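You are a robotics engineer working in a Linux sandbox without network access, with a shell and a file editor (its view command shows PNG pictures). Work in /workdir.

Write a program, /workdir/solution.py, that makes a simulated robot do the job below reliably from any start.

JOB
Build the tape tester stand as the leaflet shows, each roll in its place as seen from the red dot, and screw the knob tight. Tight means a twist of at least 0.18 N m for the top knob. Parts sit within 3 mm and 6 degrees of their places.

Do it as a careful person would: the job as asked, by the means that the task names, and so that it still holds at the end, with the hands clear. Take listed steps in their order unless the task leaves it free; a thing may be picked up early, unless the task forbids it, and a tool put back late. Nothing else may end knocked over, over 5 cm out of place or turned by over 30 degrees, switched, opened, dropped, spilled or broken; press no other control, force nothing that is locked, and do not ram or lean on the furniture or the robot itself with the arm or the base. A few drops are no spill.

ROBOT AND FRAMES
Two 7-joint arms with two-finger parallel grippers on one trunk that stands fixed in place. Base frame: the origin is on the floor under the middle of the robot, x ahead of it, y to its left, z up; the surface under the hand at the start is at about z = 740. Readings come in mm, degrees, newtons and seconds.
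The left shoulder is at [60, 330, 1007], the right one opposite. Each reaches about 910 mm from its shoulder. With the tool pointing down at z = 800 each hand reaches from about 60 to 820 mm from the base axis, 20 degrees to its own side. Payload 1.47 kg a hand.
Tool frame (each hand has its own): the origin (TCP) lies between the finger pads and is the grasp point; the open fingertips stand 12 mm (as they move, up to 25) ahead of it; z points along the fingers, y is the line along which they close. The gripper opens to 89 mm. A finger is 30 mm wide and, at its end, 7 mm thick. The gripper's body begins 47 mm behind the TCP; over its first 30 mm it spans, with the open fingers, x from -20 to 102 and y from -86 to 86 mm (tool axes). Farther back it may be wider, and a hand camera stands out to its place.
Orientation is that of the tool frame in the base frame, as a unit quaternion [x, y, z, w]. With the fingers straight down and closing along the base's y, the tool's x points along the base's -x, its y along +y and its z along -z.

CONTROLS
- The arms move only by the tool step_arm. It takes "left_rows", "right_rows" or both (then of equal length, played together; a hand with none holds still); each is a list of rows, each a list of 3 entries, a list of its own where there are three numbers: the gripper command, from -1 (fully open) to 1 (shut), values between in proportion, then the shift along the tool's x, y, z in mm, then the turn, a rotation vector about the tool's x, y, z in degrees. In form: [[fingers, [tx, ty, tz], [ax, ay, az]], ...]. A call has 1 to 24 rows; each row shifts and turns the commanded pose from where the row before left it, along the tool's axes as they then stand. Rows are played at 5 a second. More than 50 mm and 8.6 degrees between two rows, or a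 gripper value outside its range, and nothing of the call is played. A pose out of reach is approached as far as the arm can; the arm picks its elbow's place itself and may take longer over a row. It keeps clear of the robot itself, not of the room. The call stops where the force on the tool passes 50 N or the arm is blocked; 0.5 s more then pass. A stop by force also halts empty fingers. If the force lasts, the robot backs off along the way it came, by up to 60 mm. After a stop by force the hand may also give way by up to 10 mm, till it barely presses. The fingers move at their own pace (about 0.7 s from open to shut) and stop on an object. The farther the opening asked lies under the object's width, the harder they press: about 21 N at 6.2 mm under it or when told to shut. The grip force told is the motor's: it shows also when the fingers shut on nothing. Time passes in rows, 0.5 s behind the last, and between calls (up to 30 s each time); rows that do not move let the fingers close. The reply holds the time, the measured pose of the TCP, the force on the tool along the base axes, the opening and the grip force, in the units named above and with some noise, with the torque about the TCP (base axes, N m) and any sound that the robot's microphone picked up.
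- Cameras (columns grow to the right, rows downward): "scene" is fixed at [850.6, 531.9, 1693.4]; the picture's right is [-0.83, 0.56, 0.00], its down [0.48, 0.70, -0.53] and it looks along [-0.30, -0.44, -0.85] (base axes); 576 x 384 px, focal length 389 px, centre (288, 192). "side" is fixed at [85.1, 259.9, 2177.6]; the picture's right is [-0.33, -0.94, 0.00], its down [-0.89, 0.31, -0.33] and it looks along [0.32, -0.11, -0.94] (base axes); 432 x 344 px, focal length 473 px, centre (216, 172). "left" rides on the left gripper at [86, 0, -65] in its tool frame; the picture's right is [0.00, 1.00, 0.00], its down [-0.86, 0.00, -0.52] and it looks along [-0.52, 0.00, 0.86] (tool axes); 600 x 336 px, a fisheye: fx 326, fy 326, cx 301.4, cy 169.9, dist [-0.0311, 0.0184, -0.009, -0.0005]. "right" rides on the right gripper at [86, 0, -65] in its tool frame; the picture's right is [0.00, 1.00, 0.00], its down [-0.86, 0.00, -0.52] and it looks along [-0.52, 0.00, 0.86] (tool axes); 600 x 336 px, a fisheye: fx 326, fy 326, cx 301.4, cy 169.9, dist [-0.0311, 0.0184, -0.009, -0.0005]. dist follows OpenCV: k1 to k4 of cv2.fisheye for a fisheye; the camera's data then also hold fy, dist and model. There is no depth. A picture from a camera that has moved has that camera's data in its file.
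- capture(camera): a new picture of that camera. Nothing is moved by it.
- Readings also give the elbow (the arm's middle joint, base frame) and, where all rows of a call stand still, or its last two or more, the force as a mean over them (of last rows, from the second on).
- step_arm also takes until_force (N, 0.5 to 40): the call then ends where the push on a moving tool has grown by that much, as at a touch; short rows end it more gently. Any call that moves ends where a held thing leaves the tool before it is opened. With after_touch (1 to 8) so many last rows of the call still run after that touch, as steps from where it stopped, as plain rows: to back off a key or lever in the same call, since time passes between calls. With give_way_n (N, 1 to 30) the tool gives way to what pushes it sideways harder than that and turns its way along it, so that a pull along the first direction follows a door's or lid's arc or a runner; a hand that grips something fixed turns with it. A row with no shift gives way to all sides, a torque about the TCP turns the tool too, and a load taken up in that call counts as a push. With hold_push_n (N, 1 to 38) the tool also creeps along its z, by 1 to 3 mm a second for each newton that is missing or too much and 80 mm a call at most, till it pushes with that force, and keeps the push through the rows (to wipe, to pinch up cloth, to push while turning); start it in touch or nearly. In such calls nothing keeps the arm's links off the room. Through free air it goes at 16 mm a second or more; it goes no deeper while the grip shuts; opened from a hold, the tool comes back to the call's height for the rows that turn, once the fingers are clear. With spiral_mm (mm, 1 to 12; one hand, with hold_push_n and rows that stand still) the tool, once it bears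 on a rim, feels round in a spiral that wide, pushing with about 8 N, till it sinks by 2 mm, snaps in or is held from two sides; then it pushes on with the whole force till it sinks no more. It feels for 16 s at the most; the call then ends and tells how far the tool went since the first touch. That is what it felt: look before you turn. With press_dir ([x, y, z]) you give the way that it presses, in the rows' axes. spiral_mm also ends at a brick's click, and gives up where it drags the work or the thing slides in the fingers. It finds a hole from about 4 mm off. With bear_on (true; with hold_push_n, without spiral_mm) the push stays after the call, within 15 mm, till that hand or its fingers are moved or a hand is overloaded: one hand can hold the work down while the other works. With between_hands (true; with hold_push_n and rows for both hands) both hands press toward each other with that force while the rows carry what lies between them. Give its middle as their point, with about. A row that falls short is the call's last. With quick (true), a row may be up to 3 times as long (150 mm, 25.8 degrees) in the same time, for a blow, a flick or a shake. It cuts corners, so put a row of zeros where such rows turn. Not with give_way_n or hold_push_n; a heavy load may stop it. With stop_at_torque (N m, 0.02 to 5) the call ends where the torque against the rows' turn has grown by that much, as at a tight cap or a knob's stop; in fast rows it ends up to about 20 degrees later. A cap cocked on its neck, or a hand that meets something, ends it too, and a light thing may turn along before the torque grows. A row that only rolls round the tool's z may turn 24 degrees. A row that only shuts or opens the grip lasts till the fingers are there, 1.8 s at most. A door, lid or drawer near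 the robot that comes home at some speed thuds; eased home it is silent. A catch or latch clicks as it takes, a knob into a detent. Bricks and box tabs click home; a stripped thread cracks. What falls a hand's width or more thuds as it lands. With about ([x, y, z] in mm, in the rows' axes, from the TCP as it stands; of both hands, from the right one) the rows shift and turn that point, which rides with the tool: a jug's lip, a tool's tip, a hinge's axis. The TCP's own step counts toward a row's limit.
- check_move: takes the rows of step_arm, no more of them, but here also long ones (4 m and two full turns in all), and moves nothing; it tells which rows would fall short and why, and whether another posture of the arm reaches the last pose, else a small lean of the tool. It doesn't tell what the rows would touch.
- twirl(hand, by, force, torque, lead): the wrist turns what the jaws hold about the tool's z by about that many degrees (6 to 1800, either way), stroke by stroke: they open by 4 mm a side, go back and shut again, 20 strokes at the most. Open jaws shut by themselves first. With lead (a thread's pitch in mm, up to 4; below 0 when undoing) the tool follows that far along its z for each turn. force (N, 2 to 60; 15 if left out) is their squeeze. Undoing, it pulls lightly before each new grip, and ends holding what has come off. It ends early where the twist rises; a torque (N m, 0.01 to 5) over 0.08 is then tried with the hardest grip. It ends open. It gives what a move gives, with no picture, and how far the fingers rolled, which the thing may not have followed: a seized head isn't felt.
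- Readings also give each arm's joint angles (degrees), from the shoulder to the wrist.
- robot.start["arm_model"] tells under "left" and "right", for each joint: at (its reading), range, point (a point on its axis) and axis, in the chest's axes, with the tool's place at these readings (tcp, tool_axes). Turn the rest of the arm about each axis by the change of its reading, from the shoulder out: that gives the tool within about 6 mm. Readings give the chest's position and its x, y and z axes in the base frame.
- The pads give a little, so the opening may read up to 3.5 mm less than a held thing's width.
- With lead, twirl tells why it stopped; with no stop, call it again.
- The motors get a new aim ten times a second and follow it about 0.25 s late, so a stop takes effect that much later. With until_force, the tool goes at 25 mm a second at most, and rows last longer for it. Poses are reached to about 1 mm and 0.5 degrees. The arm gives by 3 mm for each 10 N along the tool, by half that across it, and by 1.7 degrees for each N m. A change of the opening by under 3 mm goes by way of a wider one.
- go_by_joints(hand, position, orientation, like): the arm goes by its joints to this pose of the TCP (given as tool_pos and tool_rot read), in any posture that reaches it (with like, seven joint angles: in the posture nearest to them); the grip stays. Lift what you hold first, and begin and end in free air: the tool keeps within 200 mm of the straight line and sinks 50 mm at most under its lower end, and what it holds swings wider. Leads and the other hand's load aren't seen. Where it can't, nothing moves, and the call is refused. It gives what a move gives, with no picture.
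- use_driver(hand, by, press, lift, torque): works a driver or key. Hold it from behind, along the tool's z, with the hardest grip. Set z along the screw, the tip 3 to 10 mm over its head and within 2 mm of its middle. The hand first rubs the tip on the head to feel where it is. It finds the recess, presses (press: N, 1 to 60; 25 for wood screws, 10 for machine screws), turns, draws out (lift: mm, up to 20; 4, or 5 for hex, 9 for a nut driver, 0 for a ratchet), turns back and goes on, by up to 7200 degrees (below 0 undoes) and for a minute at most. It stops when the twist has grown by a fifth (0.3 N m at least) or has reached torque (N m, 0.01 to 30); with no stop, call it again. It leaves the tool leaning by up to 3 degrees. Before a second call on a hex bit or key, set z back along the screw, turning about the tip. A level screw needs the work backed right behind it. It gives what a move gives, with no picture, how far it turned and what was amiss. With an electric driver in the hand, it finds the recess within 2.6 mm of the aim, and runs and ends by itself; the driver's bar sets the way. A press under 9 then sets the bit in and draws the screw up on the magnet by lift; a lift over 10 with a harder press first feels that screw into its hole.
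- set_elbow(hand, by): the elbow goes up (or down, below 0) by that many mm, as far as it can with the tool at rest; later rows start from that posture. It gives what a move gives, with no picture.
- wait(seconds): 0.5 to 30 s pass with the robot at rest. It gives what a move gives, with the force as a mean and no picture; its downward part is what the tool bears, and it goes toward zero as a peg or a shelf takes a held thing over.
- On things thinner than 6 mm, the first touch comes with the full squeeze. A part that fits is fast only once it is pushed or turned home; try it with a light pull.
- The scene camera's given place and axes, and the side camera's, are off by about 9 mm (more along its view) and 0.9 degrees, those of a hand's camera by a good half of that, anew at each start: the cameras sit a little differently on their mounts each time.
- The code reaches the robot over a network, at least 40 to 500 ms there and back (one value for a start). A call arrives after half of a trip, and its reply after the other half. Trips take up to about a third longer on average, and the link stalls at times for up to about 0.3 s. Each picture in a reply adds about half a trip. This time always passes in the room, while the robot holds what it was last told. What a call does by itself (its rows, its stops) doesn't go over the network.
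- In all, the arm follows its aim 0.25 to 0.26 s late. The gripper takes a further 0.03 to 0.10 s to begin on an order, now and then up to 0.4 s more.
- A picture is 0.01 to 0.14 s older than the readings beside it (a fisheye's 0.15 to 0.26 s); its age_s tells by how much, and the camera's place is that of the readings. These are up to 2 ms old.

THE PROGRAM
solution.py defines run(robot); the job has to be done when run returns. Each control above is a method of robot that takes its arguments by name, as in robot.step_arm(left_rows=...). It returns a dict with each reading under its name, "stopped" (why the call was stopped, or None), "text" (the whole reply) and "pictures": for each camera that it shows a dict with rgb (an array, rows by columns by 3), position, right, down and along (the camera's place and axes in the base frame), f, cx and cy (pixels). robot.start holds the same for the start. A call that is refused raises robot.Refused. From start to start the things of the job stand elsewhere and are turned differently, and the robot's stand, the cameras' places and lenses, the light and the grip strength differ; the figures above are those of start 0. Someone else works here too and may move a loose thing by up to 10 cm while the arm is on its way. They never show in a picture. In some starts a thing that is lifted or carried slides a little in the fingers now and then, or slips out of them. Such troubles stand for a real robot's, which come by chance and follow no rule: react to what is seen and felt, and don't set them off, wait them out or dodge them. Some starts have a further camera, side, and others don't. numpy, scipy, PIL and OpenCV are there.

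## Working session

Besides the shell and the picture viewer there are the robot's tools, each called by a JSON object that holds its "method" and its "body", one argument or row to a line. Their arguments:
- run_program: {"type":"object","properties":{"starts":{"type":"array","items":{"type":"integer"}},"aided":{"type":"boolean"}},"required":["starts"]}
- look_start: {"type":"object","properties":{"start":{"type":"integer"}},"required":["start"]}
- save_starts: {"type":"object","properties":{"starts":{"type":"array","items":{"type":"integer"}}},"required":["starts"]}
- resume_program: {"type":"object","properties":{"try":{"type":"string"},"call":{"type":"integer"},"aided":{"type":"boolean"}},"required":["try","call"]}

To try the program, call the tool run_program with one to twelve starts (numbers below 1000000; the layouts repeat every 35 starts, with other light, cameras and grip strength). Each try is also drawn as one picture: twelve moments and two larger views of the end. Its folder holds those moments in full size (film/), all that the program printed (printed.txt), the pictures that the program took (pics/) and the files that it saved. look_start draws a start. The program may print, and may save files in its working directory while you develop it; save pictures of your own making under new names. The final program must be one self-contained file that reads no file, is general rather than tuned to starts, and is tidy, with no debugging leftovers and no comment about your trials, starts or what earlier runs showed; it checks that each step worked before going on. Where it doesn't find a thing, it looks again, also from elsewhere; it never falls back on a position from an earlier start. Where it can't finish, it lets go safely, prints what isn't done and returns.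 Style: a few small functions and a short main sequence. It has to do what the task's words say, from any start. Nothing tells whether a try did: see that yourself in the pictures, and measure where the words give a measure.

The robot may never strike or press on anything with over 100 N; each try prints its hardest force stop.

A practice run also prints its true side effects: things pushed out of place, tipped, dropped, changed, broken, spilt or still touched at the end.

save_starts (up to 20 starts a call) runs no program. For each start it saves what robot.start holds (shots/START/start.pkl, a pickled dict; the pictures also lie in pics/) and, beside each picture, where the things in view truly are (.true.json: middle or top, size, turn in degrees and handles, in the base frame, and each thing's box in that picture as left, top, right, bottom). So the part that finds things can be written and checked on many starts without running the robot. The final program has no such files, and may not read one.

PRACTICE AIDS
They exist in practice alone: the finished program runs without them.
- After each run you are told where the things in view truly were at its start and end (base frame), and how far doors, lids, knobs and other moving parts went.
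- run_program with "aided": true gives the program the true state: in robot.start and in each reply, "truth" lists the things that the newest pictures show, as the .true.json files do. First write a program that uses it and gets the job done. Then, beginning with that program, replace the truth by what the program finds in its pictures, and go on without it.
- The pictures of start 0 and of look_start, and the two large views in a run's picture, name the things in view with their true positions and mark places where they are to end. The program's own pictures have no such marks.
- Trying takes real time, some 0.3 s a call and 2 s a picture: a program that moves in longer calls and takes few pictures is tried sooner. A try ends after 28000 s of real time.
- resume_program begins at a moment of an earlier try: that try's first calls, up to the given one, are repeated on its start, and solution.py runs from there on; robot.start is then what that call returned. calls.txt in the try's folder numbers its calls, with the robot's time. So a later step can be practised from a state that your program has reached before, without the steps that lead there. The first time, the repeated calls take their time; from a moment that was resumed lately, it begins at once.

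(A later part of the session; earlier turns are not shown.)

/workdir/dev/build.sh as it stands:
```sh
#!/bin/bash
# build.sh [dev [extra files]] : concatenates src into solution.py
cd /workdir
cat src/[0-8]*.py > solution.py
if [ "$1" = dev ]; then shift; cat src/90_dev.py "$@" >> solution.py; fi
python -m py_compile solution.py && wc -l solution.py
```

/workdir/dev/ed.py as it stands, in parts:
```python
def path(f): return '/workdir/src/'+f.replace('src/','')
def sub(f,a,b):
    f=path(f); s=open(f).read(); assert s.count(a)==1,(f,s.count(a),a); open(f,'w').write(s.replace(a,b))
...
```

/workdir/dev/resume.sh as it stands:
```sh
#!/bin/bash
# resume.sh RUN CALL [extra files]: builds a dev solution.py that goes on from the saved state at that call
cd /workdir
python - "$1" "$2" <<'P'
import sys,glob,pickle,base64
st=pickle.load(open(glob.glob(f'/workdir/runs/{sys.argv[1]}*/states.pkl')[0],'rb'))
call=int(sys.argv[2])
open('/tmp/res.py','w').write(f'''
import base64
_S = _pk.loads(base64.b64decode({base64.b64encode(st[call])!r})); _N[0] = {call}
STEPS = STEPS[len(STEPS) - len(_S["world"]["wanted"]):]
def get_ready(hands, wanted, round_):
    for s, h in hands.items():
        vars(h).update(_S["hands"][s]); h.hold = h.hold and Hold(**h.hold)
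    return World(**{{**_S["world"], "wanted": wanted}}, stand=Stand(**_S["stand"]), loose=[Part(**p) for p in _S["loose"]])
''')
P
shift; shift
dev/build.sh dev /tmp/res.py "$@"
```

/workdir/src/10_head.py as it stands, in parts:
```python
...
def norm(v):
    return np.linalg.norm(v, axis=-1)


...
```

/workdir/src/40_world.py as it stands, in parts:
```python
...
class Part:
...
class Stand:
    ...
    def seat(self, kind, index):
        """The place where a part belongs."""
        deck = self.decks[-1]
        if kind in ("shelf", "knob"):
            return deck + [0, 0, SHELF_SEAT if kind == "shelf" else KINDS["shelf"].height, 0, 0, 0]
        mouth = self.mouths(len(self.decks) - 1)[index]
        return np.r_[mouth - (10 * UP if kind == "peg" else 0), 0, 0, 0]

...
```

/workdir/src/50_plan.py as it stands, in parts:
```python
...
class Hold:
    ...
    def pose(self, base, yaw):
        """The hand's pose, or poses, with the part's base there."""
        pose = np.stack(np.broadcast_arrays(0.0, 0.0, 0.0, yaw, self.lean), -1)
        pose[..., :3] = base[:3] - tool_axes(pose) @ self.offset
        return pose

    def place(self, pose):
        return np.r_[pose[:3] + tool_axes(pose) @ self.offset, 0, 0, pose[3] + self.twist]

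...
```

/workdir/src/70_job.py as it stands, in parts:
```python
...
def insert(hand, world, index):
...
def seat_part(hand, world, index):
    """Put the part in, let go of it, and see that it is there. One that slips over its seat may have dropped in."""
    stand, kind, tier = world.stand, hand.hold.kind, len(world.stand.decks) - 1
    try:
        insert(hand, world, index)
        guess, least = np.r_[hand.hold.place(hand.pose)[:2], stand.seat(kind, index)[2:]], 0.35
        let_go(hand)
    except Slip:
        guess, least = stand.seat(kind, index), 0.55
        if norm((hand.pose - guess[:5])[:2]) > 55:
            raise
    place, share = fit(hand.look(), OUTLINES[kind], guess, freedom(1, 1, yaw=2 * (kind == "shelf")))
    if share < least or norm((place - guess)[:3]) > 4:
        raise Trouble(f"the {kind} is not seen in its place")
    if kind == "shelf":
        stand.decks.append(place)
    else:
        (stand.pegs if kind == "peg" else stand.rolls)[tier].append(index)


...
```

```bash
cd /workdir && cat src/40_world.py
```

```text
# --------------------------------------------------------------- the table

@dataclass(frozen=True)
class Kind:
    width: float      # where the fingers take it
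    profile: tuple    # radius and height along its side
    tips: tuple       # heights of the fingertips over its base, the best first
    travel: float     # how far it goes down from the first touch to its seat
    rests: tuple = ()  # tilts at which it may come to rest after a fall

    @property
    def height(self):
        return self.profile[-1][1]

    @property
    def radius(self):
        return max(self.profile)[0]

    def body(self):
        return np.vstack([circle(height * UP, radius, 48) for radius, height in self.profile])


KINDS = {"peg": Kind(26, ((11.5, 0), (12.9, 1.5), (12.9, 36.5), (11.5, 38)), (16,), 10, (55, 90)),
         "knob": Kind(31, ((10, 0), (10.5, 3), (15.7, 9.5), (16, 20), (12, 26)), (7, 13), 10, (61, 90, 123, 180)),
         "roll": Kind(43, ((21.5, 0), (21.5, 20)), (5, 10, 14), 28),
         "shelf": Kind(29, ((69, 0), (69, 15), (15, 51)), (26,), 61)}
# Hue and saturation of the tapes, and each tier's rolls anticlockwise from the red dot.
TAPES = {"red": (3, 0.56), "orange": (29, 0.6), "yellow": (48, 0.57), "green": (102, 0.36),
         "teal": (181, 0.42), "blue": (224, 0.43), "purple": (275, 0.42), "pink": (342, 0.24)}
TIERS = (("yellow", "green", "blue", "red"), ("orange", "teal", "purple", "pink"))
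SHELF_SEAT, STUD_TOP = 94.0, 155.0


@dataclass(eq=False)
class Part:
    kind: str
    place: np.ndarray
    name: str

    def tilt(self):
        return norm(self.place[3:5])

    def along(self, share):
        """A point on its axis, from the base (0) to the top (1)."""
        return placed(share * KINDS[self.kind].height * UP[None], self.place)[0]

    def body(self):
        return placed(KINDS[self.kind].body(), self.place)

    def spot(self):
        """The point of the floor under its middle."""
        return np.r_[self.along(0.5)[:2], self.body()[:, 2].min()]

    def on_stand(self):
        return self.spot()[2] > TABLE + 9

    def openings(self, yaw):
        """The fingers' opening on the way to it, and shut on it."""
        if not self.tilt():
            return KINDS[self.kind].width + 18, KINDS[self.kind].width
        width = np.ptp(self.body() @ heading(yaw + 90))
        return width + 7, width

    def blocks(self):
        if self.kind == "shelf":
            return [column(self.place, 69, 15), column(self.place, 15, 51)]
        return [wall(self.along(0), self.along(1), KINDS[self.kind].radius, self.body()[:, 2].max())]


def resting(kind, spot, tilt, way):
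    """The place of a part that lies over the spot, with its top tilted toward that way."""
    place = np.r_[0, 0, 0, tilt * heading(way + 90.0)[:2], way]
    return place + np.r_[spot - Part(kind, place, kind).spot(), 0, 0, 0]


@dataclass
class Stand:
    """What is built so far. The decks are the places of the foot and, later, the shelf."""
    decks: list
    pegs: tuple = field(default_factory=lambda: ([], []))
    rolls: tuple = field(default_factory=lambda: ([], []))
    knob: Part = None

    def outline(self):
        tier = len(self.decks) - 1
        return deck_outline(tier, self.pegs[tier])

    def move_to(self, place):
        shift = place - self.decks[-1]
        self.decks = [deck + shift * [1, 1, 0, 0, 0, 1] for deck in self.decks[:-1]] + [place]

    def mouths(self, tier):
        return placed(np.array([slot(tier, index) for index in range(4)]), self.decks[tier])

    def seat(self, kind, index):
        """The place where a part belongs."""
        deck = self.decks[-1]
        if kind in ("shelf", "knob"):
            return deck + [0, 0, SHELF_SEAT if kind == "shelf" else KINDS["shelf"].height, 0, 0, 0]
        mouth = self.mouths(len(self.decks) - 1)[index]
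        return np.r_[mouth - (10 * UP if kind == "peg" else 0), 0, 0, 0]

    def blocks(self):
        foot = self.decks[0]
        rows = [column(foot, r, h) for r, h in ((78, 24), (13, SHELF_SEAT), (9, 141), (5, STUD_TOP))]
        rows += [row for shelf in self.decks[1:] for row in Part("shelf", shelf, "shelf").blocks()]
        rows += self.knob.blocks() if self.knob else []
        for tier in range(len(self.decks)):
            mouths = self.mouths(tier)
            rows += [column(mouths[index], 13, 28) for index in self.pegs[tier]]
            rows += [column(mouths[index], 21.5, 20) for index in self.rolls[tier]]
        return rows


def column(base, radius, height):
    return wall(base, base, radius, base[2] + height)


def wall(start, end, radius, top):
    """Everything under top and within radius of a line on the table is blocked."""
    return [*start[:2], *end[:2], radius, top]


@dataclass
class World:
    stand: Stand
    wanted: list
    loose: list = field(default_factory=list)
    trays: list = field(default_factory=list)
    leaflet: np.ndarray = None
    back: float = 0.0         # the way in which the leaflet leans
    right_wall: float = -460.0

    def behind_leaflet(self, points):
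        return dot((points - self.leaflet) * [1, 1, 0], heading(self.back))

    def tray_depth(self, point):
        """How far inside a tray the point lies; below 0 if outside."""
        return max([cv2.pointPolygonTest(tray.astype(np.float32), point[:2].tolist(), True) for tray in self.trays],
                   default=-1000)

    def floor(self, point, tilt=0.0):
        """The point on which a part comes to rest there. If nearly upright, it sinks into a hole of the stand."""
        if norm((point - self.stand.decks[-1][:3])[:2]) > 78:
            return np.r_[point[:2], TABLE + 4 * (self.tray_depth(point) > 0)]
        mouths = self.stand.mouths(len(self.stand.decks) - 1)
        return np.r_[point[:2], mouths[0, 2] - 9 * (tilt < 45 and norm((mouths - point)[:, :2]).min() < 13)]

    def blocks(self, without=None):
        back, left = heading(self.back), heading(self.back + 90)
        rows = self.stand.blocks()
        rows += [row for part in self.loose if part is not without for row in part.blocks()]
        rows += [wall(tray[k - 1], tray[k], 6, TABLE + 11) for tray in self.trays for k in range(4)]
        rows += [wall(self.leaflet + d * back - 205 * left, self.leaflet + d * back + 205 * left, 8, TABLE + 1.8 * d + 12)
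                 for d in range(5, 160, 10)]
        rows.append(wall(self.leaflet + 285 * back - 900 * left, self.leaflet + 285 * back + 900 * left, 100, 3000))
        rows.append(wall((0, self.right_wall - 100), (1200, self.right_wall - 100), 100, 3000))
        return np.array(rows)


def best_views(views, point):
    """The views that show the point, the steepest first."""
    def merit(view):
        rim = view.project(circle(point + 20 * UP, 25.0, 12)[None])
        return view.read(view.clear, rim).min() + unit(view.eye - point)[2]
    return sorted(views, key=merit, reverse=True)


def contour(view, kind, place):
    """The outline of a tipped part in this view: its silhouette, and the rim of an end that faces the camera."""
    body, eye = KINDS[kind].body(), (view.eye - place[:3]) @ attitude(place)
    hull = cv2.convexHull(view.project(placed(body, place)).astype(np.float32), returnPoints=False)[:, 0]
    corners = body[np.r_[hull, hull[0]]]
    length = np.r_[0, np.cumsum(norm(np.diff(corners, axis=0)))]
    points = np.stack([np.interp(np.linspace(0, length[-1], 57)[1:], length, c) for c in corners.T], -1)
    along = unit(np.roll(points, 1, 0) - np.roll(points, -1, 0))
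    out = unit(np.cross(along, eye - points))
    rows = [edge(points, out * np.sign(dot(out, points - body.mean(0)))[:, None], along, BROWN if kind == "peg" else GREEN)]
    for end, facing in ((0, -1), (-1, 1)):
        radius, height = KINDS[kind].profile[end]
        rim = loop(height, radius, ANY)
        if facing * unit(eye - height * UP)[2] > 0.3:
            rows.append(rim[rim[:, 3:6] @ unit(eye * [1, 1, 0]) > 0.3])
            rows += [THREAD] * (kind == "knob" and end == 0)
    return np.vstack(rows)


def measure(view, part, whole=False):
    """The part as the view shows it near where it is thought to be, and the share of its outline that is seen.

    An upright part is measured by its top, unless its whole silhouette is asked for."""
    spot, tilt, way = part.spot(), part.tilt(), part.place[5]
    free = freedom(3, yaw=3 * (part.kind == "shelf"))
    if tilt:
        turns = [resting(part.kind, spot, tilt + more, way + further) - part.place for more, further in ((1.5, 0), (0, 7))]
        free = np.vstack([free, *turns])
    outline = contour(view, part.kind, part.place) if tilt or whole else OUTLINES[part.kind]
    place, share = fit(view, outline, part.place, free)
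    return replace(part, place=place), share


def scan(view, outline, guess, span):
    """The place, level with the guess, that gives the most contrast along the outline, and that contrast."""
    outline, normals = in_sight(view, outline, guess)
    if len(outline) < 12:
        return guess, 0.0
    for step, count, width in ((3.0, span // 3, 5.0), (1.0, 3, 2.0), (0.3, 3, 0.9)):
        steps = step * np.arange(-count, count + 1)
        shifts = np.stack(np.meshgrid(steps, steps, [0.0]), -1).reshape(-1, 1, 3)
        score = sharpness(view, outline, normals, placed(outline[:, :3], guess) + shifts, width)
        guess = guess + np.r_[shifts[score.argmax(), 0], 0, 0, 0]
    return guess, score.max()


def identify(world, views, part):
    """Try all the ways in which a peg or the knob may lie near its spot, and measure it in the likeliest."""
    def trial(tilt, way):
        place = resting(part.kind, world.floor(part.spot(), tilt), tilt, way)
        scans = [scan(view, contour(view, part.kind, place), place, 15) for view in views]
        return sum(score for _, score in scans), replace(part, place=scans[0][0])

    upright = trial(0, 0)
    tipped = max((trial(*rest) for rest in product(KINDS[part.kind].rests, range(0, 360, 12))), key=lambda t: t[0])
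    standing = max((measure(views[0], upright[1], whole) for whole in (False, True)), key=lambda pair: pair[1])
    lying = measure(views[0], tipped[1])
    return standing if 1.16 * upright[0] * standing[1] > tipped[0] * lying[1] else lying


def name_rolls(views, rolls, names):
    """Give each roll the wanted colour that it is most like."""
    def chroma(hue, saturation):
        return saturation * heading(float(hue))

    seen = []
    for roll in rolls:
        view = best_views(views, roll.place[:3])[0]
        tape = np.median(view.read(view.rgb, view.project(circle(roll.place[:3] + 20 * UP, 19.0, 24)[None])), 1)
        seen.append(chroma(*cv2.cvtColor(tape[None], cv2.COLOR_RGB2HSV)[0, 0, :2]))
    cost = norm(np.reshape(seen, (-1, 1, 3)) - np.reshape([chroma(*TAPES[name]) for name in names], (-1, 3))) ** 2
    pairs = zip(*linear_sum_assignment(cost))
    return [Part("roll", rolls[i].place, names[j]) for i, j in pairs if cost[i, j] < 0.3 ** 2]


def find_parts(world, views, cells, like):
    """Fill in the trays and the upright parts that are still wanted. Gives what may be parts but doesn't fit."""
    behind, beside = world.behind_leaflet(cells), dot(cells - world.leaflet, heading(world.back + 90))
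    free = (behind < 150) & ((behind < -8) | (abs(beside) > 218)) & (norm(cells - world.stand.decks[0][:3]) > 86)
    shelves = peaks(cells, like["shelf"] * free, 0.65, 100)[:"shelf" in world.wanted]
    for centre in shelves:
        free &= norm(cells - centre) > 76
    world.trays = find_trays(cells, like["tray"] * free)
    world.loose, suspects = [], []
    for kind, least in (("shelf", 0), ("roll", 0.2), ("peg", 0.4), ("knob", 0.35)):
        found = []
        for centre in shelves if kind == "shelf" else peaks(cells, like[kind] * free, least, 24)[:14]:
            view = best_views(views, centre)[0]
            guess = Part(kind, np.r_[world.floor(centre), 0, 0, hole_phase(view, centre)], kind)
            part, share = measure(view, guess)
            if share > 0.55:
                found.append(part)
                free &= norm((cells - part.place[:3])[..., :2]) > KINDS[kind].radius + 10
            elif KINDS[kind].rests:
                suspects.append(guess)
        colours = [name for name in world.wanted if name in TAPES]
        world.loose += name_rolls(views, found, colours) if kind == "roll" else found[:world.wanted.count(kind)]
    world.right_wall = min([world.right_wall] + [part.place[1] - 120 for part in world.loose])
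    return suspects


def suspects_on(stand, views):
    """What looks like a peg or the knob on top of the stand, where none belongs."""
    tier, deck = len(stand.decks) - 1, stand.decks[-1]
    mouths = stand.mouths(tier)
    cells = grid(deck[:2] - 120, deck[:2] + 120, mouths[0, 2] - 4)
    like, free = likeness(views, cells), norm((cells - deck[:3])[..., :2]) < 75
    for index in stand.pegs[tier]:
        free &= norm(cells - mouths[index]) > 22
    return [Part(kind, np.r_[centre, 0, 0, 0], kind) for kind in ("peg", "knob")
            for centre in peaks(cells, like[kind] * free, 0.35, 24)]


def find_fallen(world, views, suspects):
    """Take the likeliest suspects for the parts that are still missing."""
    def missing(part):
        return [other.name for other in world.loose].count(part.name) < world.wanted.count(part.name)

    found = [identify(world, best_views(views, part.spot())[:3], part) for part in suspects if missing(part)]
    for part, share in sorted(found, key=lambda pair: -pair[1]):
        if share > 0.33 and missing(part) and all(norm(part.spot() - other.spot()) > 20 for other in world.loose):
            world.loose.append(part)


def find_stand(view, stand, least=0.4):
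    """Measure the stand where it was, else search round there. Gives how far it has moved."""
    before, tier, outline = stand.decks[-1], len(stand.decks) - 1, stand.outline()
    place, share = fit(view, outline, before, freedom(1.5, yaw=1.5))
    if share < least:
        rim = RIMS[tier]
        centre = fit(view, rim, scan(view, rim, before, 120)[0], freedom(3))[0]
        tries = [fit(view, outline, centre + [0, 0, 0, 0, 0, turn], freedom(1.5, yaw=4)) for turn in range(-40, 41, 10)]
        place, share = max(tries, key=lambda t: t[1])
    if share < least:
        raise Trouble("the stand is not in sight")
    stand.move_to(place)
    return norm(place[:2] - before[:2]) + abs(place[5] - before[5])
```

```bash
cd /workdir && cat src/50_plan.py src/60_hand.py
```

```text
# ---------------------------------------------------------------- planning

LEANS = (-15.0, 0.0, 12.0, 25.0, 35.0, 43.0, 50.0, 57.0)
YAWS = np.arange(0.0, 360.0, 10.0)
CRUISE, STROKE = 985.0, 300.0
PULLS = (0, 30, -30, 60, -60, 90, 120, 150, 180, 210, 240)
PARKED = {"left": np.array([350.0, 600, 1100, 0, 0]), "right": np.array([380.0, -330, 1150, 0, 0])}


@dataclass
class Hold:
    """How a part sits in the hand: its base in the tool frame, the lean at which it is put down, its yaw there."""
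    kind: str
    offset: np.ndarray
    lean: float
    width: float
    twist: float = 0.0

    def pose(self, base, yaw):
        """The hand's pose, or poses, with the part's base there."""
        pose = np.stack(np.broadcast_arrays(0.0, 0.0, 0.0, yaw, self.lean), -1)
        pose[..., :3] = base[:3] - tool_axes(pose) @ self.offset
        return pose

    def place(self, pose):
        return np.r_[pose[:3] + tool_axes(pose) @ self.offset, 0, 0, pose[3] + self.twist]

    def balls(self):
        rim = circle(11 * UP, KINDS[self.kind].radius - 9, 16) @ tool_axes(np.array([0, 0, 0, 0, self.lean]))
        return np.c_[self.offset + rim, np.full(16, 11)]


def finger_length(opening):
    return np.interp(opening, [26, 45, 65, 89], [25, 23.5, 20, 12])


def planned_hold(kind, lean, tips):
    """The hold whose lowest fingertip corner is so far over the part's base."""
    x, slant, width = np.clip(-lean / 3, -11, 11), np.radians(lean), KINDS[kind].width
    rise = tips + (15 - abs(x)) * abs(np.sin(slant))
    return Hold(kind, np.array([x - rise * np.sin(slant), 0, finger_length(width) + rise * np.cos(slant)]), lean, width)


def hold_on(part, pose, tip_by):
    """The hold on a part that is taken at this pose and put down with so much more lean."""
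    axes = tool_axes(pose + [0, 0, 0, 0, tip_by])
    body = (part.body() - pose[:3]) @ tool_axes(pose) @ axes.T
    base = np.r_[body.mean(0)[:2], body[:, 2].min()] if part.tilt() else part.place[:3] - pose[:3]
    return Hold(part.kind, base @ axes * [1, 0, 1], pose[4] + tip_by, part.openings(pose[3])[1], part.place[5] - pose[3])


def hand_balls(opening, shut_to):
    """Balls (x, y, z, radius) in the tool frame that fill the hand, with the fingers at two openings."""
    balls = [(-44, 0, -92, 19), (-44, 0, -110, 19), (87, 0, -77, 18), (99, 0, -84, 19), (62, 0, -108, 15),
             (0, 0, -170, 42), (0, 0, -210, 46), (0, 0, -250, 52)]
    balls += [(x, y, -62, 17) for x in (-4, 12) for y in (-38, -13, 13, 38)]
    balls += [(x, y, z, 23) for x in (-15, 15) for y in (-32, 0, 32) for z in (-95, -132)]
    for width in (opening, shut_to):
        tip = finger_length(width)
        for s in (1, -1):
            balls += [(x, s * (width / 2 + 4), tip - 3.5, 4) for x in (-12, -6, 0, 6, 12)]
            balls += [(x, s * (width / 2 + 7), tip - z, 8) for x in (-8, 8) for z in (17, 30, 43)]
            balls += [(0, s * (width / 2 + y), tip - z, 13) for y, z in ((22, 52), (36, 72))]
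    return np.array(balls, float)


def ball_centres(poses, balls):
    return poses[..., None, :3] + balls[:, :3] @ np.swapaxes(tool_axes(poses), -1, -2)


def clearance(side, poses, balls, blocks):
    """The least gap between the hand and anything else, the other hand included."""
    other = PARKED["left" if side == "right" else "right"]
    blocks = np.vstack([blocks, wall(other - 300 * np.eye(5)[0], other + 60 * np.eye(5)[0], 100, 3000)])
    points = ball_centres(poses, balls)
    gap = points[..., 2] - TABLE
    for block in blocks:
        line, off = block[2:4] - block[:2], points[..., :2] - block[:2]
        off = off - np.clip(off @ line / (line @ line + 1e-9), 0, 1)[..., None] * line
        gap = np.minimum(gap, np.hypot(np.maximum(norm(off) - block[4], 0), np.maximum(points[..., 2] - block[5], 0)))
    return (gap - balls[:, 3]).min(-1)


def comfortable(side, pose):
    return posture(side, pose)[1] & (abs(turn_of(side, pose)) < 156)


def shifted(pose, up=0.0, ahead=0.0, left=0.0):
    moved = np.array(pose)
    moved[..., :3] += up * UP + ahead * heading(pose[..., 3]) + left * heading(pose[..., 3] + 90)
    return moved


def way_up(world, side, pose, balls):
    """The freest way to cruising height in front of the leaflet, straight up and then slanting: its bend, top and least gap."""
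    inward, height = unit((shoulder(side) - pose[:3]) * [1, 1, 0]), max(CRUISE - pose[2], 0)
    pulls, bends = np.array(list(product(PULLS, (0, 4, 8)))).T
    steps = np.arange(13)[:, None]
    ways = np.tile(pose, (13, len(pulls), 1))
    ways[..., :3] += (pulls * np.maximum(steps - bends, 0) / (12 - bends))[..., None] * inward + steps[..., None] * height / 12 * UP
    possible = (world.behind_leaflet(ways[-1, :, :3]) < 0) & posture(side, ways[1 if height else -1:])[1].all(0)
    gaps = clearance(side, ways[1:], balls, world.blocks())
    best = np.argmin((np.maximum(10 - gaps, 0) ** 2).mean(0) + abs(pulls) / 4 + 1e4 * ~possible)
    return ways[bends[best], best], ways[-1, best], gaps[:, best].min()


def tightness(world, side, grasp, part):
    """The cost of a narrow way down to the part."""
    opening = part.openings(grasp[3])[0]
    return 10 * max(6 - way_up(world, side, shifted(grasp, 45), hand_balls(opening, opening))[2], 0)


def discomfort(side, poses, balls, blocks, rise):
    """The cost of working at each of these poses, coming from rise above it."""
    gap = clearance(side, poses, balls, blocks)
    possible = (gap > 1) & comfortable(side, poses) & comfortable(side, shifted(poses, rise))
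    return np.where(possible, 30 / np.maximum(gap, 1) + (turn_of(side, poses) / 90) ** 2, np.inf)


def placing_costs(side, hold, seat, yaws, blocks):
    """A part comes straight down to a seat on the stand from as high as the stud."""
    rise = TABLE + STUD_TOP + 25 - seat[2] if seat[2] > TABLE + 5 else 30
    return discomfort(side, hold.pose(seat, yaws), hand_balls(hold.width + 10, hold.width), blocks, rise)


def plans(world, part, seat, busy):
    """Ways (cost, side, pose, change of lean) to take the part and put it straight on its seat, if one is given."""
    if part.tilt():
        return righting_plans(world, part) if seat is None else []
    kind, blocks, ways = KINDS[part.kind], world.blocks(part), []
    leans = (0.0,) if part.kind == "knob" and seat is not None else LEANS
    for side, lean, tips in product(SIGN, leans, kind.tips):
        hold = planned_hold(part.kind, lean, tips)
        poses = hold.pose(part.place, YAWS)
        if not posture(side, poses)[1].any():
            continue
        cost = discomfort(side, poses, hand_balls(*part.openings(0.0)), blocks, 45)
        if seat is not None and part.kind == "shelf":
            cost += np.tile(placing_costs(side, hold, seat, YAWS + seat[5] - part.place[5], blocks).reshape(4, 9).min(0), 4)
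        elif seat is not None:
            cost += placing_costs(side, hold, seat, YAWS, blocks).min()
        cost += ((lean - 22) / 18) ** 2 + (tips - kind.tips[0]) + 2 * (side != busy)
        if cost.min() < np.inf:
            ways.append((cost.min(), side, poses[cost.argmin()], 0.0))
    return ways


def grasps_of_tipped(part, turn):
    """Poses for taking a tipped part with the hand turned so far from its axis, and how far off its middle each is."""
    yaw, spots, flaws = part.place[5] + turn, [], []
    for off, aside in product((0, -1, 1, -2, 2), (0, -2, 2)):
        along, ahead = (0, 3 * off) if turn % 180 else (0.15 * off, 0)
        spots.append(np.r_[part.along(0.5 + along)[:2], part.spot()[2]] + ahead * heading(yaw) + aside * heading(yaw + 90))
        flaws.append(off ** 2 + 3 * abs(aside))
    holds = [planned_hold(part.kind, lean, tips) for lean, tips in product(np.arange(-35.0, 58, 4), (4, 8))]
    return np.array([hold.pose(spot, yaw) for hold in holds for spot in spots]), np.tile(flaws, len(holds))


def righting_plans(world, part):
    """Ways to take a tipped part and stand it up by a change of lean, or else to lay it down in the open."""
    ways, tilt, blocks = [], part.tilt(), world.blocks(part)
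    needed = [min(tilt, 90)] + [tilt - 180] * int(part.kind == "peg" and tilt > 80)
    for turn in (0, 90, 180, 270):
        poses, flaws = grasps_of_tipped(part, turn)
        balls, across = hand_balls(*part.openings(part.place[5] + turn)), turn % 180
        costs = {side: discomfort(side, poses, balls, blocks, 45) + flaws for side in SIGN}
        changes = [(0.0, 40 + across / 10)]
        changes += [(share * angle * (1 - turn / 90), extra) for angle in needed for share, extra in ((1, 0), (0.8, 4))] * (not across)
        for side, (tip_by, extra) in product(SIGN, changes):
            usable = [k for k in np.argsort(costs[side]) if costs[side][k] < np.inf and -35 <= poses[k, 4] + tip_by <= 57]
            for k in usable[:40]:
                release = hold_on(part, poses[k], tip_by).pose(TABLE * UP, 0.0)
                gap = (ball_centres(release, balls)[:, 2] - TABLE - balls[:, 3]).min()
                if gap > 2:
                    ways.append((costs[side][k] + extra + 10 / gap, side, poses[k], tip_by))
    return ways


def placing_yaw(world, side, hold, seat):
    if hold.kind == "knob":
        return bearing(seat[:3] - shoulder(side)) + STROKE / 2
    yaws = seat[5] - hold.twist + np.arange(0.0, 360.0, 90.0) if hold.kind == "shelf" else YAWS
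    cost = placing_costs(side, hold, seat, yaws, world.blocks())
    if cost.min() == np.inf:
        raise Trouble(f"the {hold.kind} can't be placed as it is held")
    return yaws[cost.argmin()]


def free_spot(world, side, hold):
    """The hand's pose for setting its part down on bare table, where it is easy to take up again."""
    blocks, foot = world.blocks(), world.stand.decks[0][:3]
    spots = np.stack(np.meshgrid(np.arange(360.0, 640, 20), np.arange(-360.0, 420, 20), [TABLE]), -1).reshape(-1, 3)
    line, off = blocks[:, 2:4] - blocks[:, :2], spots[:, None, :2] - blocks[:, :2]
    off -= np.clip(dot(off, line) / (dot(line, line) + 1e-9), 0, 1)[..., None] * line
    room = (norm(off) - blocks[:, 4]).min(1) - KINDS[hold.kind].radius
    merit = np.minimum(room, 70) - 0.1 * norm(spots - foot) - 0.1 * abs(spots[:, 0] - 420)
    for k in np.argsort(-merit):
        if room[k] > 12 and world.tray_depth(spots[k]) < 0:
            cost = placing_costs(side, hold, spots[k], YAWS, blocks)
            if cost.min() < np.inf:
                return hold.pose(spots[k], YAWS[cost.argmin()])
    raise Trouble(f"there is no room to set the {hold.kind} down")


# ------------------------------------------------------------------ moving

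class Hand:
    """One arm. Its aim is the commanded pose and its pose the measured one."""

    def __init__(self, robot, side):
        self.robot, self.side = robot, side
        self.opening, self.hold, self.mount, self.grey = 89.0, None, None, None
        self.note(robot.start)
        self.aim = self.pose.copy()

    def note(self, reply):
        yaw, pitch, _ = Rotation.from_quat(reply[f"{self.side}_tool_rot"]).as_euler("ZYX", degrees=True)
        self.pose = np.r_[reply[f"{self.side}_tool_pos"], yaw, -pitch]
        self.width, self.squeeze = reply[f"{self.side}_width"], reply[f"{self.side}_grasp_force"]
        self.reply = reply

    def call(self, control, **arguments):
        try:
            self.note(getattr(self.robot, control)(**arguments))
        except self.robot.Refused as refusal:
            raise Refusal(f"{control} was refused: {refusal}")
        if self.reply["stopped"]:
            self.aim = self.pose.copy()
        if self.hold and abs(self.width - self.hold.width) > 12:
            lost, self.hold = self.hold, None
            self.grip(lost.width + 10)
            raise Slip(f"the {lost.kind} has left the fingers")
        return not self.reply["stopped"]

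    def send(self, moves, **options):
        rows = [[1 - 2 * self.opening / 89, *np.array(move, float).tolist()] for move in moves]
        return self.call("step_arm", **{f"{self.side}_rows": rows}, **options)

    def play(self, poses, **options):
        """Go through these poses, one a row. Tells whether the call ran to its end."""
        moves = []
        for pose in poses:
            axes = tool_axes(self.aim)
            turn = Rotation.from_matrix(axes.T @ tool_axes(pose)).as_rotvec(degrees=True)
            moves.append(((pose - self.aim)[:3] @ axes, turn))
            self.aim = np.array(pose)
        return self.send(moves, **options)

    def glide(self, goal, step=20.0, **options):
        """Go in a straight line. Tells whether the hand got there without touching anything."""
        goal = np.r_[goal[:3], self.aim[3] + wrap(goal[3] - self.aim[3]), goal[4]]
        count = int(max(norm((goal - self.aim)[:3]) / step, norm((goal - self.aim)[3:]) / 4) + 0.99)
        poses = np.linspace(self.aim, goal, count + 1)[1:]
        if not all(self.play(poses[k:k + 24], **options) for k in range(0, count, 24)):
            return False
        if norm((self.pose - goal)[:3]) > 10:
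            self.aim = self.pose.copy()
            raise Trouble("the arm fell short")
        return True

    def creep(self, goal, step=8.0):
        if not self.glide(goal, step, until_force=4):
            raise Trouble("the hand met something on its way")

    def roll(self, by, step, **options):
        """Turn about the upright fingers. Tells whether the turn ran to its end."""
        count = int(max(np.ceil(abs(by) / step), 1))
        self.aim = self.aim + [0, 0, 0, by, 0]
        return self.send([([0, 0, 0], [0, 0, -by / count])] * count, **options)

    def grip(self, opening):
        self.opening = opening
        self.play([self.aim])

    def jump(self, pose):
        if not self.call("go_by_joints", hand=self.side, position=pose[:3].tolist(), like=posture(self.side, pose)[0].tolist(),
                         orientation=Rotation.from_matrix(tool_axes(pose)).as_quat().tolist()):
            raise Trouble("the arm was stopped on its way")
        self.aim = np.array(pose)

    def hop(self, choices):
        """Jump to the first of these poses to which the arm finds a way."""
        for pose in choices:
            with suppress(Refusal):
                return self.jump(pose)

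    def cruise(self, goal):
        """Cross high over the table in short hops, with the wrist turning the way that it can."""
        ends = [np.r_[pose[:3], turn_of(self.side, pose), pose[4]] for pose in (self.aim, goal)]
        count = int(np.ceil(max(abs(ends[1] - ends[0]) / [300, 300, 300, 70, 40]) - 0.002))
        for pose in np.linspace(*ends, count + 1)[1:-1]:
            pose[3] += bearing(pose[:3] - shoulder(self.side))
            choices = np.array([[*pose[:4], min(pose[4], 30) + change] for change in (0, -10, 10, -20, 20, -30)])
            self.hop(choices[posture(self.side, choices)[1]])
        self.hop([goal] if count else [])
        if not self.glide(goal):
            raise Trouble("the arm was stopped on its way")

    def way_up(self, world, pose):
        width = self.width if self.hold else self.opening
        balls = np.vstack([hand_balls(width, width)] + ([self.hold.balls()] if self.hold else []))
        return way_up(world, self.side, pose, balls)[:2]

    def rise(self, world):
        if self.aim[2] < CRUISE - 2 and not all(map(self.glide, self.way_up(world, self.aim))):
            raise Trouble("the hand met something on its way up")

    def travel(self, world, goal):
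        """Go up, across and carefully down to the goal; a goal up high may be drawn in to be within reach."""
        bend, top = self.way_up(world, goal)
        self.rise(world)
        self.cruise(top)
        if goal[2] < CRUISE:
            self.creep(bend)
            self.creep(goal)

    def look(self):
        self.call("wait", seconds=0.5)
        picture = self.robot.capture(camera=self.side)["pictures"][self.side]
        if self.mount is None:
            self.mount = np.r_[stated_axes(picture) @ (picture["position"] - self.pose[:3]), 0, 0, 0]
            self.grey = table_grey(picture)
        return View(picture, self.pose[:3], self.mount, self.grey)


def engage(hands, world, side):
    """Park the other hand and give this one."""
    for hand in hands.values():
        if hand.side != side:
            hand.rise(world)
            hand.cruise(PARKED[hand.side])
    return hands.get(side)
```

```bash
cd /workdir && python - <<'E'
import sys; sys.path.insert(0,'dev')
from ed import *
sub('70_job.py','''        guess, least = np.r_[hand.hold.place(hand.pose)[:2], stand.seat(kind, index)[2:]], 0.35
''','''        guess, least, leeway = np.r_[hand.hold.place(hand.pose)[:2], stand.seat(kind, index)[2:]], 0.35, 8
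''')
sub('70_job.py','''        guess, least = stand.seat(kind, index), 0.55
''','''        guess, least, leeway = stand.seat(kind, index), 0.55, 3
''')
sub('70_job.py','norm((place - guess)[:3]) > 4:','norm((place - guess)[:3]) > leeway:')
E
cat dev/x_knob.py dev/x_one.py dev/x_probe.py dev/x_recover.py dev/sumr.sh; ls runs | tail -20; ls runs/030_start36
```

```text
# dev: begin with a survey
_gr = get_ready
def get_ready(hands, wanted, round_):
    w = _gr(hands, wanted, round_); look_again(hands, w, 0); return w

# dev: begin with a survey, stop after one step
_gr = get_ready
def get_ready(hands, wanted, round_):
    w = _gr(hands, wanted, round_); look_again(hands, w, 0); return w
_ds2 = do_step
def do_step(*a):
    _ds2(*a); raise SystemExit

# dev: how much undoing twist does the tightened knob hold?
def _probe(robot):
    hand = Hand(robot, "left"); hand.opening = 44
    hand.mount, hand.grey = _S["hands"]["left"]["mount"], _S["hands"]["left"]["grey"]
    knob = Part("knob", np.array([504.9, 100.5, 885.8, 0, 0, 0]), "knob")
    for torque in (0.12, 0.15, 0.18, 0.21, 0.24, 0.27, 0.30, 0.15, 0.10, 0.06):
        hand.jump(planned_hold("knob", 0.0, 6).pose(knob.place, 60.0))
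        hand.grip(0)
        ran = hand.roll(24, 1.0, hold_push_n=7, stop_at_torque=torque)
        print(torque, "ran through" if ran else "held", round(hand.pose[3] - 60, 1), hand.reply["left_torque"][2])
        hand.grip(44)
_run = _probe

# dev: begin with a survey, put tipped parts right first, stop after one step
_gr = get_ready
def get_ready(hands, wanted, round_):
    w = _gr(hands, wanted, round_); look_again(hands, w, 0); return w
_ff = find_fallen
def find_fallen(world, views, suspects):
    _ff(world, views, suspects)
    for p in world.loose:
        if p.kind == "peg" and not p.tilt():
            r, q = identify(world, best_views(views, p.spot())[:3], p)
            if r.tilt(): p.place = r.place
_os = Part.on_stand
Part.on_stand = lambda p: _os(p) or p.tilt() > 0
_ds2 = do_step
def do_step(*a):
    _ds2(*a); raise SystemExit
#!/bin/bash
# sumr.sh RUN : one line of troubles per start
for d in /workdir/runs/$1*; do echo "== $(basename $d) grip $(grep -m1 -o "w 2[56][0-9.]*/[123][0-9.]*" $d/log.txt | cut -d/ -f2) spirals $(grep -c spiral_mm $d/log.txt) $(grep END $d/log.txt)"; awk '/^STEP/{s=$2" "$3" r"$5} /^(TROUBLE|SLID|MOVED|VIA|TIPPED|Traceback)|heard/{t=$0; if (t ~ /heard/) {sub(/.*heard/,"heard",t)}; printf "  %d[%s] %s;", NR, s, substr(t,1,48)} END{print ""}' $d/log.txt | sed 's/TROUBLE //g'; done
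028_start22
028_start28
028_start29
028_start3
028_start30
028_start31
029_start29
030_start32
030_start33
030_start34
030_start35
030_start36
030_start37
030_start38
030_start39
030_start40
030_start41
030_start42
030_start43
031_start36
calls.txt
film
film.png
log.txt
pics
printed.txt
solution.py
states.pkl
views.pkl
```

```bash
cd /workdir && cat > dev/x_return.py <<'E'

# dev: the knob is on the stud; the step begins anew at round 1
_gr = get_ready
def get_ready(hands, wanted, round_):
    now = {s: h.pose.copy() for s, h in hands.items()}
    w = _gr(hands, wanted, round_)
    for s, h in hands.items():
        h.pose, h.aim, h.hold = now[s], now[s].copy(), None
    hands["left"].opening = 44
    w.stand.knob = Part("knob", np.array([504.9, 100.5, 885.8, 0, 0, 0]), "knob")
    return w
_ds2 = do_step
def do_step(hands, world, name, index, round_):
    _ds2(hands, world, name, index, round_ + 1)
E
dev/resume.sh 030_start36 563 dev/x_return.py
```

```text
1520 solution.py
```

{"method": "resume_program", "body": {
  "try": "030_start36",
  "call": 661
}}

```text
start 36: the program ran to its end; ended at 1464 s after 245 calls; force stops 0; side effects: none; picture: runs/032_start36/film.png
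truly, at the start (base frame, mm): tester stand foot middle [504.0, 101.0, 817.0], turned 10.0 degrees; wooden peg middle [395.0, 281.0, 759.0], turned 174.0 degrees; red tester roll middle [346.0, -186.0, 750.0], turned 29.0 degrees; wooden peg middle [661.0, 432.0, 763.0], turned -124.0 degrees; yellow tester roll middle [759.0, 99.0, 750.0], turned 108.0 degrees; wooden peg middle [592.0, 311.0, 759.0], turned 43.0 degrees; green tester roll middle [555.0, 237.0, 750.0], turned -157.0 degrees; wooden peg middle [891.0, 440.0, 759.0], turned -72.0 degrees; blue tester roll middle [839.0, -145.0, 750.0], turned -59.0 degrees; round shelf middle [695.0, 229.0, 765.0], turned -91.0 degrees; wooden peg middle [459.0, 379.0, 759.0], turned -172.0 degrees; pink tester roll middle [624.0, -52.0, 754.0], turned -16.0 degrees; wooden peg middle [595.0, 543.0, 759.0], turned 20.0 degrees; orange tester roll middle [533.0, -304.0, 750.0], turned -110.0 degrees; wooden peg middle [696.0, 120.0, 759.0], turned 98.0 degrees; teal tester roll middle [560.0, -61.0, 754.0], turned -90.0 degrees
truly, at the end (base frame, mm): tester stand foot middle [505.0, 101.0, 817.0], turned 9.0 degrees; wooden peg middle [475.0, 59.0, 773.0], turned -107.0 degrees; red tester roll middle [475.0, 59.0, 774.0], turned 40.0 degrees; wooden peg middle [534.0, 142.0, 773.0], turned 95.0 degrees; yellow tester roll middle [546.0, 72.0, 774.0], turned -113.0 degrees; wooden peg middle [470.0, 127.0, 858.0], turned -17.0 degrees; green tester roll middle [534.0, 141.0, 774.0], turned 172.0 degrees; wooden peg middle [480.0, 66.0, 858.0], turned -11.0 degrees; blue tester roll middle [464.0, 132.0, 774.0], turned -69.0 degrees; round shelf middle [505.0, 101.0, 859.0], turned -171.0 degrees; wooden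 peg middle [541.0, 76.0, 858.0], turned 107.0 degrees; pink tester roll middle [480.0, 67.0, 859.0], turned -46.0 degrees; wooden peg middle [463.0, 131.0, 773.0], turned -41.0 degrees; orange tester roll middle [541.0, 76.0, 859.0], turned -82.0 degrees; wooden peg middle [546.0, 72.0, 773.0], turned -123.0 degrees; teal tester roll middle [531.0, 138.0, 859.0], turned -180.0 degrees
Setback: no hand can get at the knob.
Setback: no hand can get at the knob.
Setback: no knob is in sight.
Setback: no hand can get at the knob.
Setback: no hand can get at the knob.
Setback: no knob is in sight.
Setback: no hand can get at the knob.
Setback: no hand can get at the knob.
Setback: no knob is in sight.
Setback: no hand can get at the knob.
Not done: knob
```

```bash
cd /workdir && grep -E "^(STEP|STOCK|TIPPED|TROUBLE|VIA|MOVED)" runs/032_start36/log.txt | head -30; sed -n 1,30p runs/032_start36/log.txt | cut -c1-200
```

```text
STEP knob 0 round 1 call 563
TIPPED knob [497.  75. 848.] 128 164 0.52
STOCK [801.5 171.  740. ] 0.0 [('knob', 507, 72, 873, 128, 164)]
TROUBLE no hand can get at the knob
STEP knob 0 round 2 call 588
STOCK [803. 171. 740.] 0.0 [('knob', 498, 91, 849)]
TROUBLE no hand can get at the knob
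STEP knob 0 round 3 call 612
STOCK [803.  169.5 740. ] 1.0 []
TROUBLE no knob is in sight
STEP knob 0 round 4 call 636
STOCK [803.  169.5 740. ] 1.0 [('knob', 500, 75, 849)]
TROUBLE no hand can get at the knob
STEP knob 0 round 5 call 660
STOCK [803. 171. 740.] 0.0 [('knob', 498, 92, 849)]
TROUBLE no hand can get at the knob
STEP knob 0 round 6 call 684
STOCK [803.  169.5 740. ] 1.0 []
TROUBLE no knob is in sight
STEP knob 0 round 7 call 708
TIPPED knob [498.  75. 848.] 128 163 0.48
STOCK [803.  169.5 740. ] 1.0 [('knob', 507, 72, 874, 128, 163)]
TROUBLE no hand can get at the knob
STEP knob 0 round 8 call 732
STOCK [803. 171. 740.] 0.0 [('knob', 499, 92, 849)]
TROUBLE no hand can get at the knob
STEP knob 0 round 9 call 756
STOCK [803. 168. 740.] 1.0 []
TROUBLE no knob is in sight
STEP knob 0 round 10 call 780
STEP knob 0 round 1 call 563
#564 1113.7 l step  at [504.  100.8 984.9 122.6   0.1] e [-1.3 -0.2 -0.1] w 43.4/0.1 F [0.1, 0.1, -0.4]  
#565 1115.7 l go_b  at [ 452.9  267.3 1022.9   76.6   -0.2] e [-0.  0.  0.] w 43.4/0.1 F [-0.6, -0.1, -0.8]  
#566 1117.7 l go_b  at [ 401.3  433.7 1061.8   38.4    0.1] e [-0.  0.  0.] w 43.4/0.0 F [0.8, -0.3, 0.4]  
#567 1119.7 l go_b  at [ 350.3  599.7 1100.3    0.1    0.1] e [-0.  0.  0.] w 43.4/0.1 F [-0.7, 0.8, 0.0]  
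#568 1120.5 r step  at [ 380.  -329.9 1149.9    0.1    0. ] e [ 0.   0.1 -0.1] w 52.8/0.1 F [-0.1, -0.1, 0.2]  
#569 1121.7 l step  at [ 350.2  599.9 1100.2    0.1    0.1] e [ 0.2 -0.1  0.2] w 88.7/0.2 F [-0.3, 0.0, -1.3]  
#570 1122.8 r step  at [ 380.  -329.9 1150.     0.1    0. ] e [0.  0.1 0. ] w 88.7/0.1 F [0.4, -0.6, 0.6]  
#571 1124.1 r go_b  at [ 479.9 -249.6 1104.5   -0.1   14.9] e [ 0.  0. -0.] w 88.7/0.0 F [0.1, 0.5, 0.8]  
#572 1126.6 l go_b  at [ 479.6  290.2 1104.9    0.3   15.1] e [ 0. -0.  0.] w 88.7/0.1 F [-0.2, 0.6, -0.4]  
#573 1127.7 l wait  at [ 479.6  290.2 1105.     0.3   15.1] e [-0.4  0.2  0. ] w 88.7/0.2 F [0.7, -0.1, -0.8]  
#575 1128.8 r wait  at [ 479.7 -250.2 1105.    -0.1   15.1] e [-0.3 -0.2  0. ] w 88.7/0.0 F [0.4, -0.1, -0.6]  
#577 1130.8 r go_b  at [ 609.9 -249.6 1105.5   -0.    21.9] e [0. 0. 0.] w 88.7/0.0 F [-0.4, -0.4, 0.6]  
#578 1132.0 l go_b  at [ 610.3  290.9 1104.9    0.3   21.7] e [ 0.  0. -0.] w 88.7/0.0 F [0.2, -0.7, 0.1]  
#579 1133.1 l wait  at [ 610.2  291.  1104.9    0.3   21.9] e [ 0.2  1.  -0.1] w 88.7/0.1 F [0.8, 0.4, -0.1]  
#581 1134.2 r wait  at [ 609.6 -249.9 1105.6   -0.1   21.9] e [-0.4  0.1  0.6] w 88.7/0.1 F [0.3, -0.8, -0.6]  
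#583 1135.7 r go_b  at [ 744.1 -250.1 1105.5   -0.    26.9] e [ 0. -0.  0.] w 88.7/0.0 F [-0.1, 0.3, -0.4]  
#584 1137.8 l go_b  at [ 744.1  290.  1105.     0.    27.1] e [0. 0. 0.] w 88.7/0.0 F [0.0, 0.1, -0.1]  
#585 1138.8 l wait  at [ 744.1  290.1 1104.8    0.    27.1] e [-0.9  0.1 -0.2] w 88.7/0.2 F [-0.1, -0.4, 0.3]  
#587 1140.0 r wait  at [ 744.2 -250.1 1105.9   -0.    27.1] e [-0.8 -0.1  0.9] w 88.7/0.0 F [0.9, -0.6, -0.5]  
   fit v0 find_stand [503.6 101.3 834.1   0.    0.  279. ] d [-0.67  0.53  0.    0.    0.   -0.47] q 0.70
   fit v0 <genexpr> [500.2  75.2 849.1   0.    0.    0. ] d [ 1.89 -1.71  0.    0.    0.    0.  ] q 0.46
   fit v0 <genexpr> [497.7  80.5 849.1   0.    0.    0. ] d [-0.61  3.58  0.    0.    0.    0.  ] q 0.35
   fit v0 identify [ 507.2   71.7  873.5  -35.8 -123.   164.3] d [ -0.15   1.68   0.05  36.51 -23.54  20.25] q 0.52
TIPPED knob [497.  75. 848.] 128 164 0.52
STOCK [801.5 171.  740. ] 0.0 [('knob', 507, 72, 873, 128, 164)]
TROUBLE no hand can get at the knob
STEP knob 0 round 2 call 588
#589 1153.2 l go_b  at [ 548.2  444.5 1102.9   -6.6   13.4] e [-0.  0. -0.] w 88.7/0.1 F [-0.6, 0.2, 0.1]  
#590 1154.5 l go_b  at [ 349.4  599.5 1099.8    0.1    0.3] e [-0.  0. -0.] w 88.7/0.0 F [-0.5, -0.3, 0.2]  
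```

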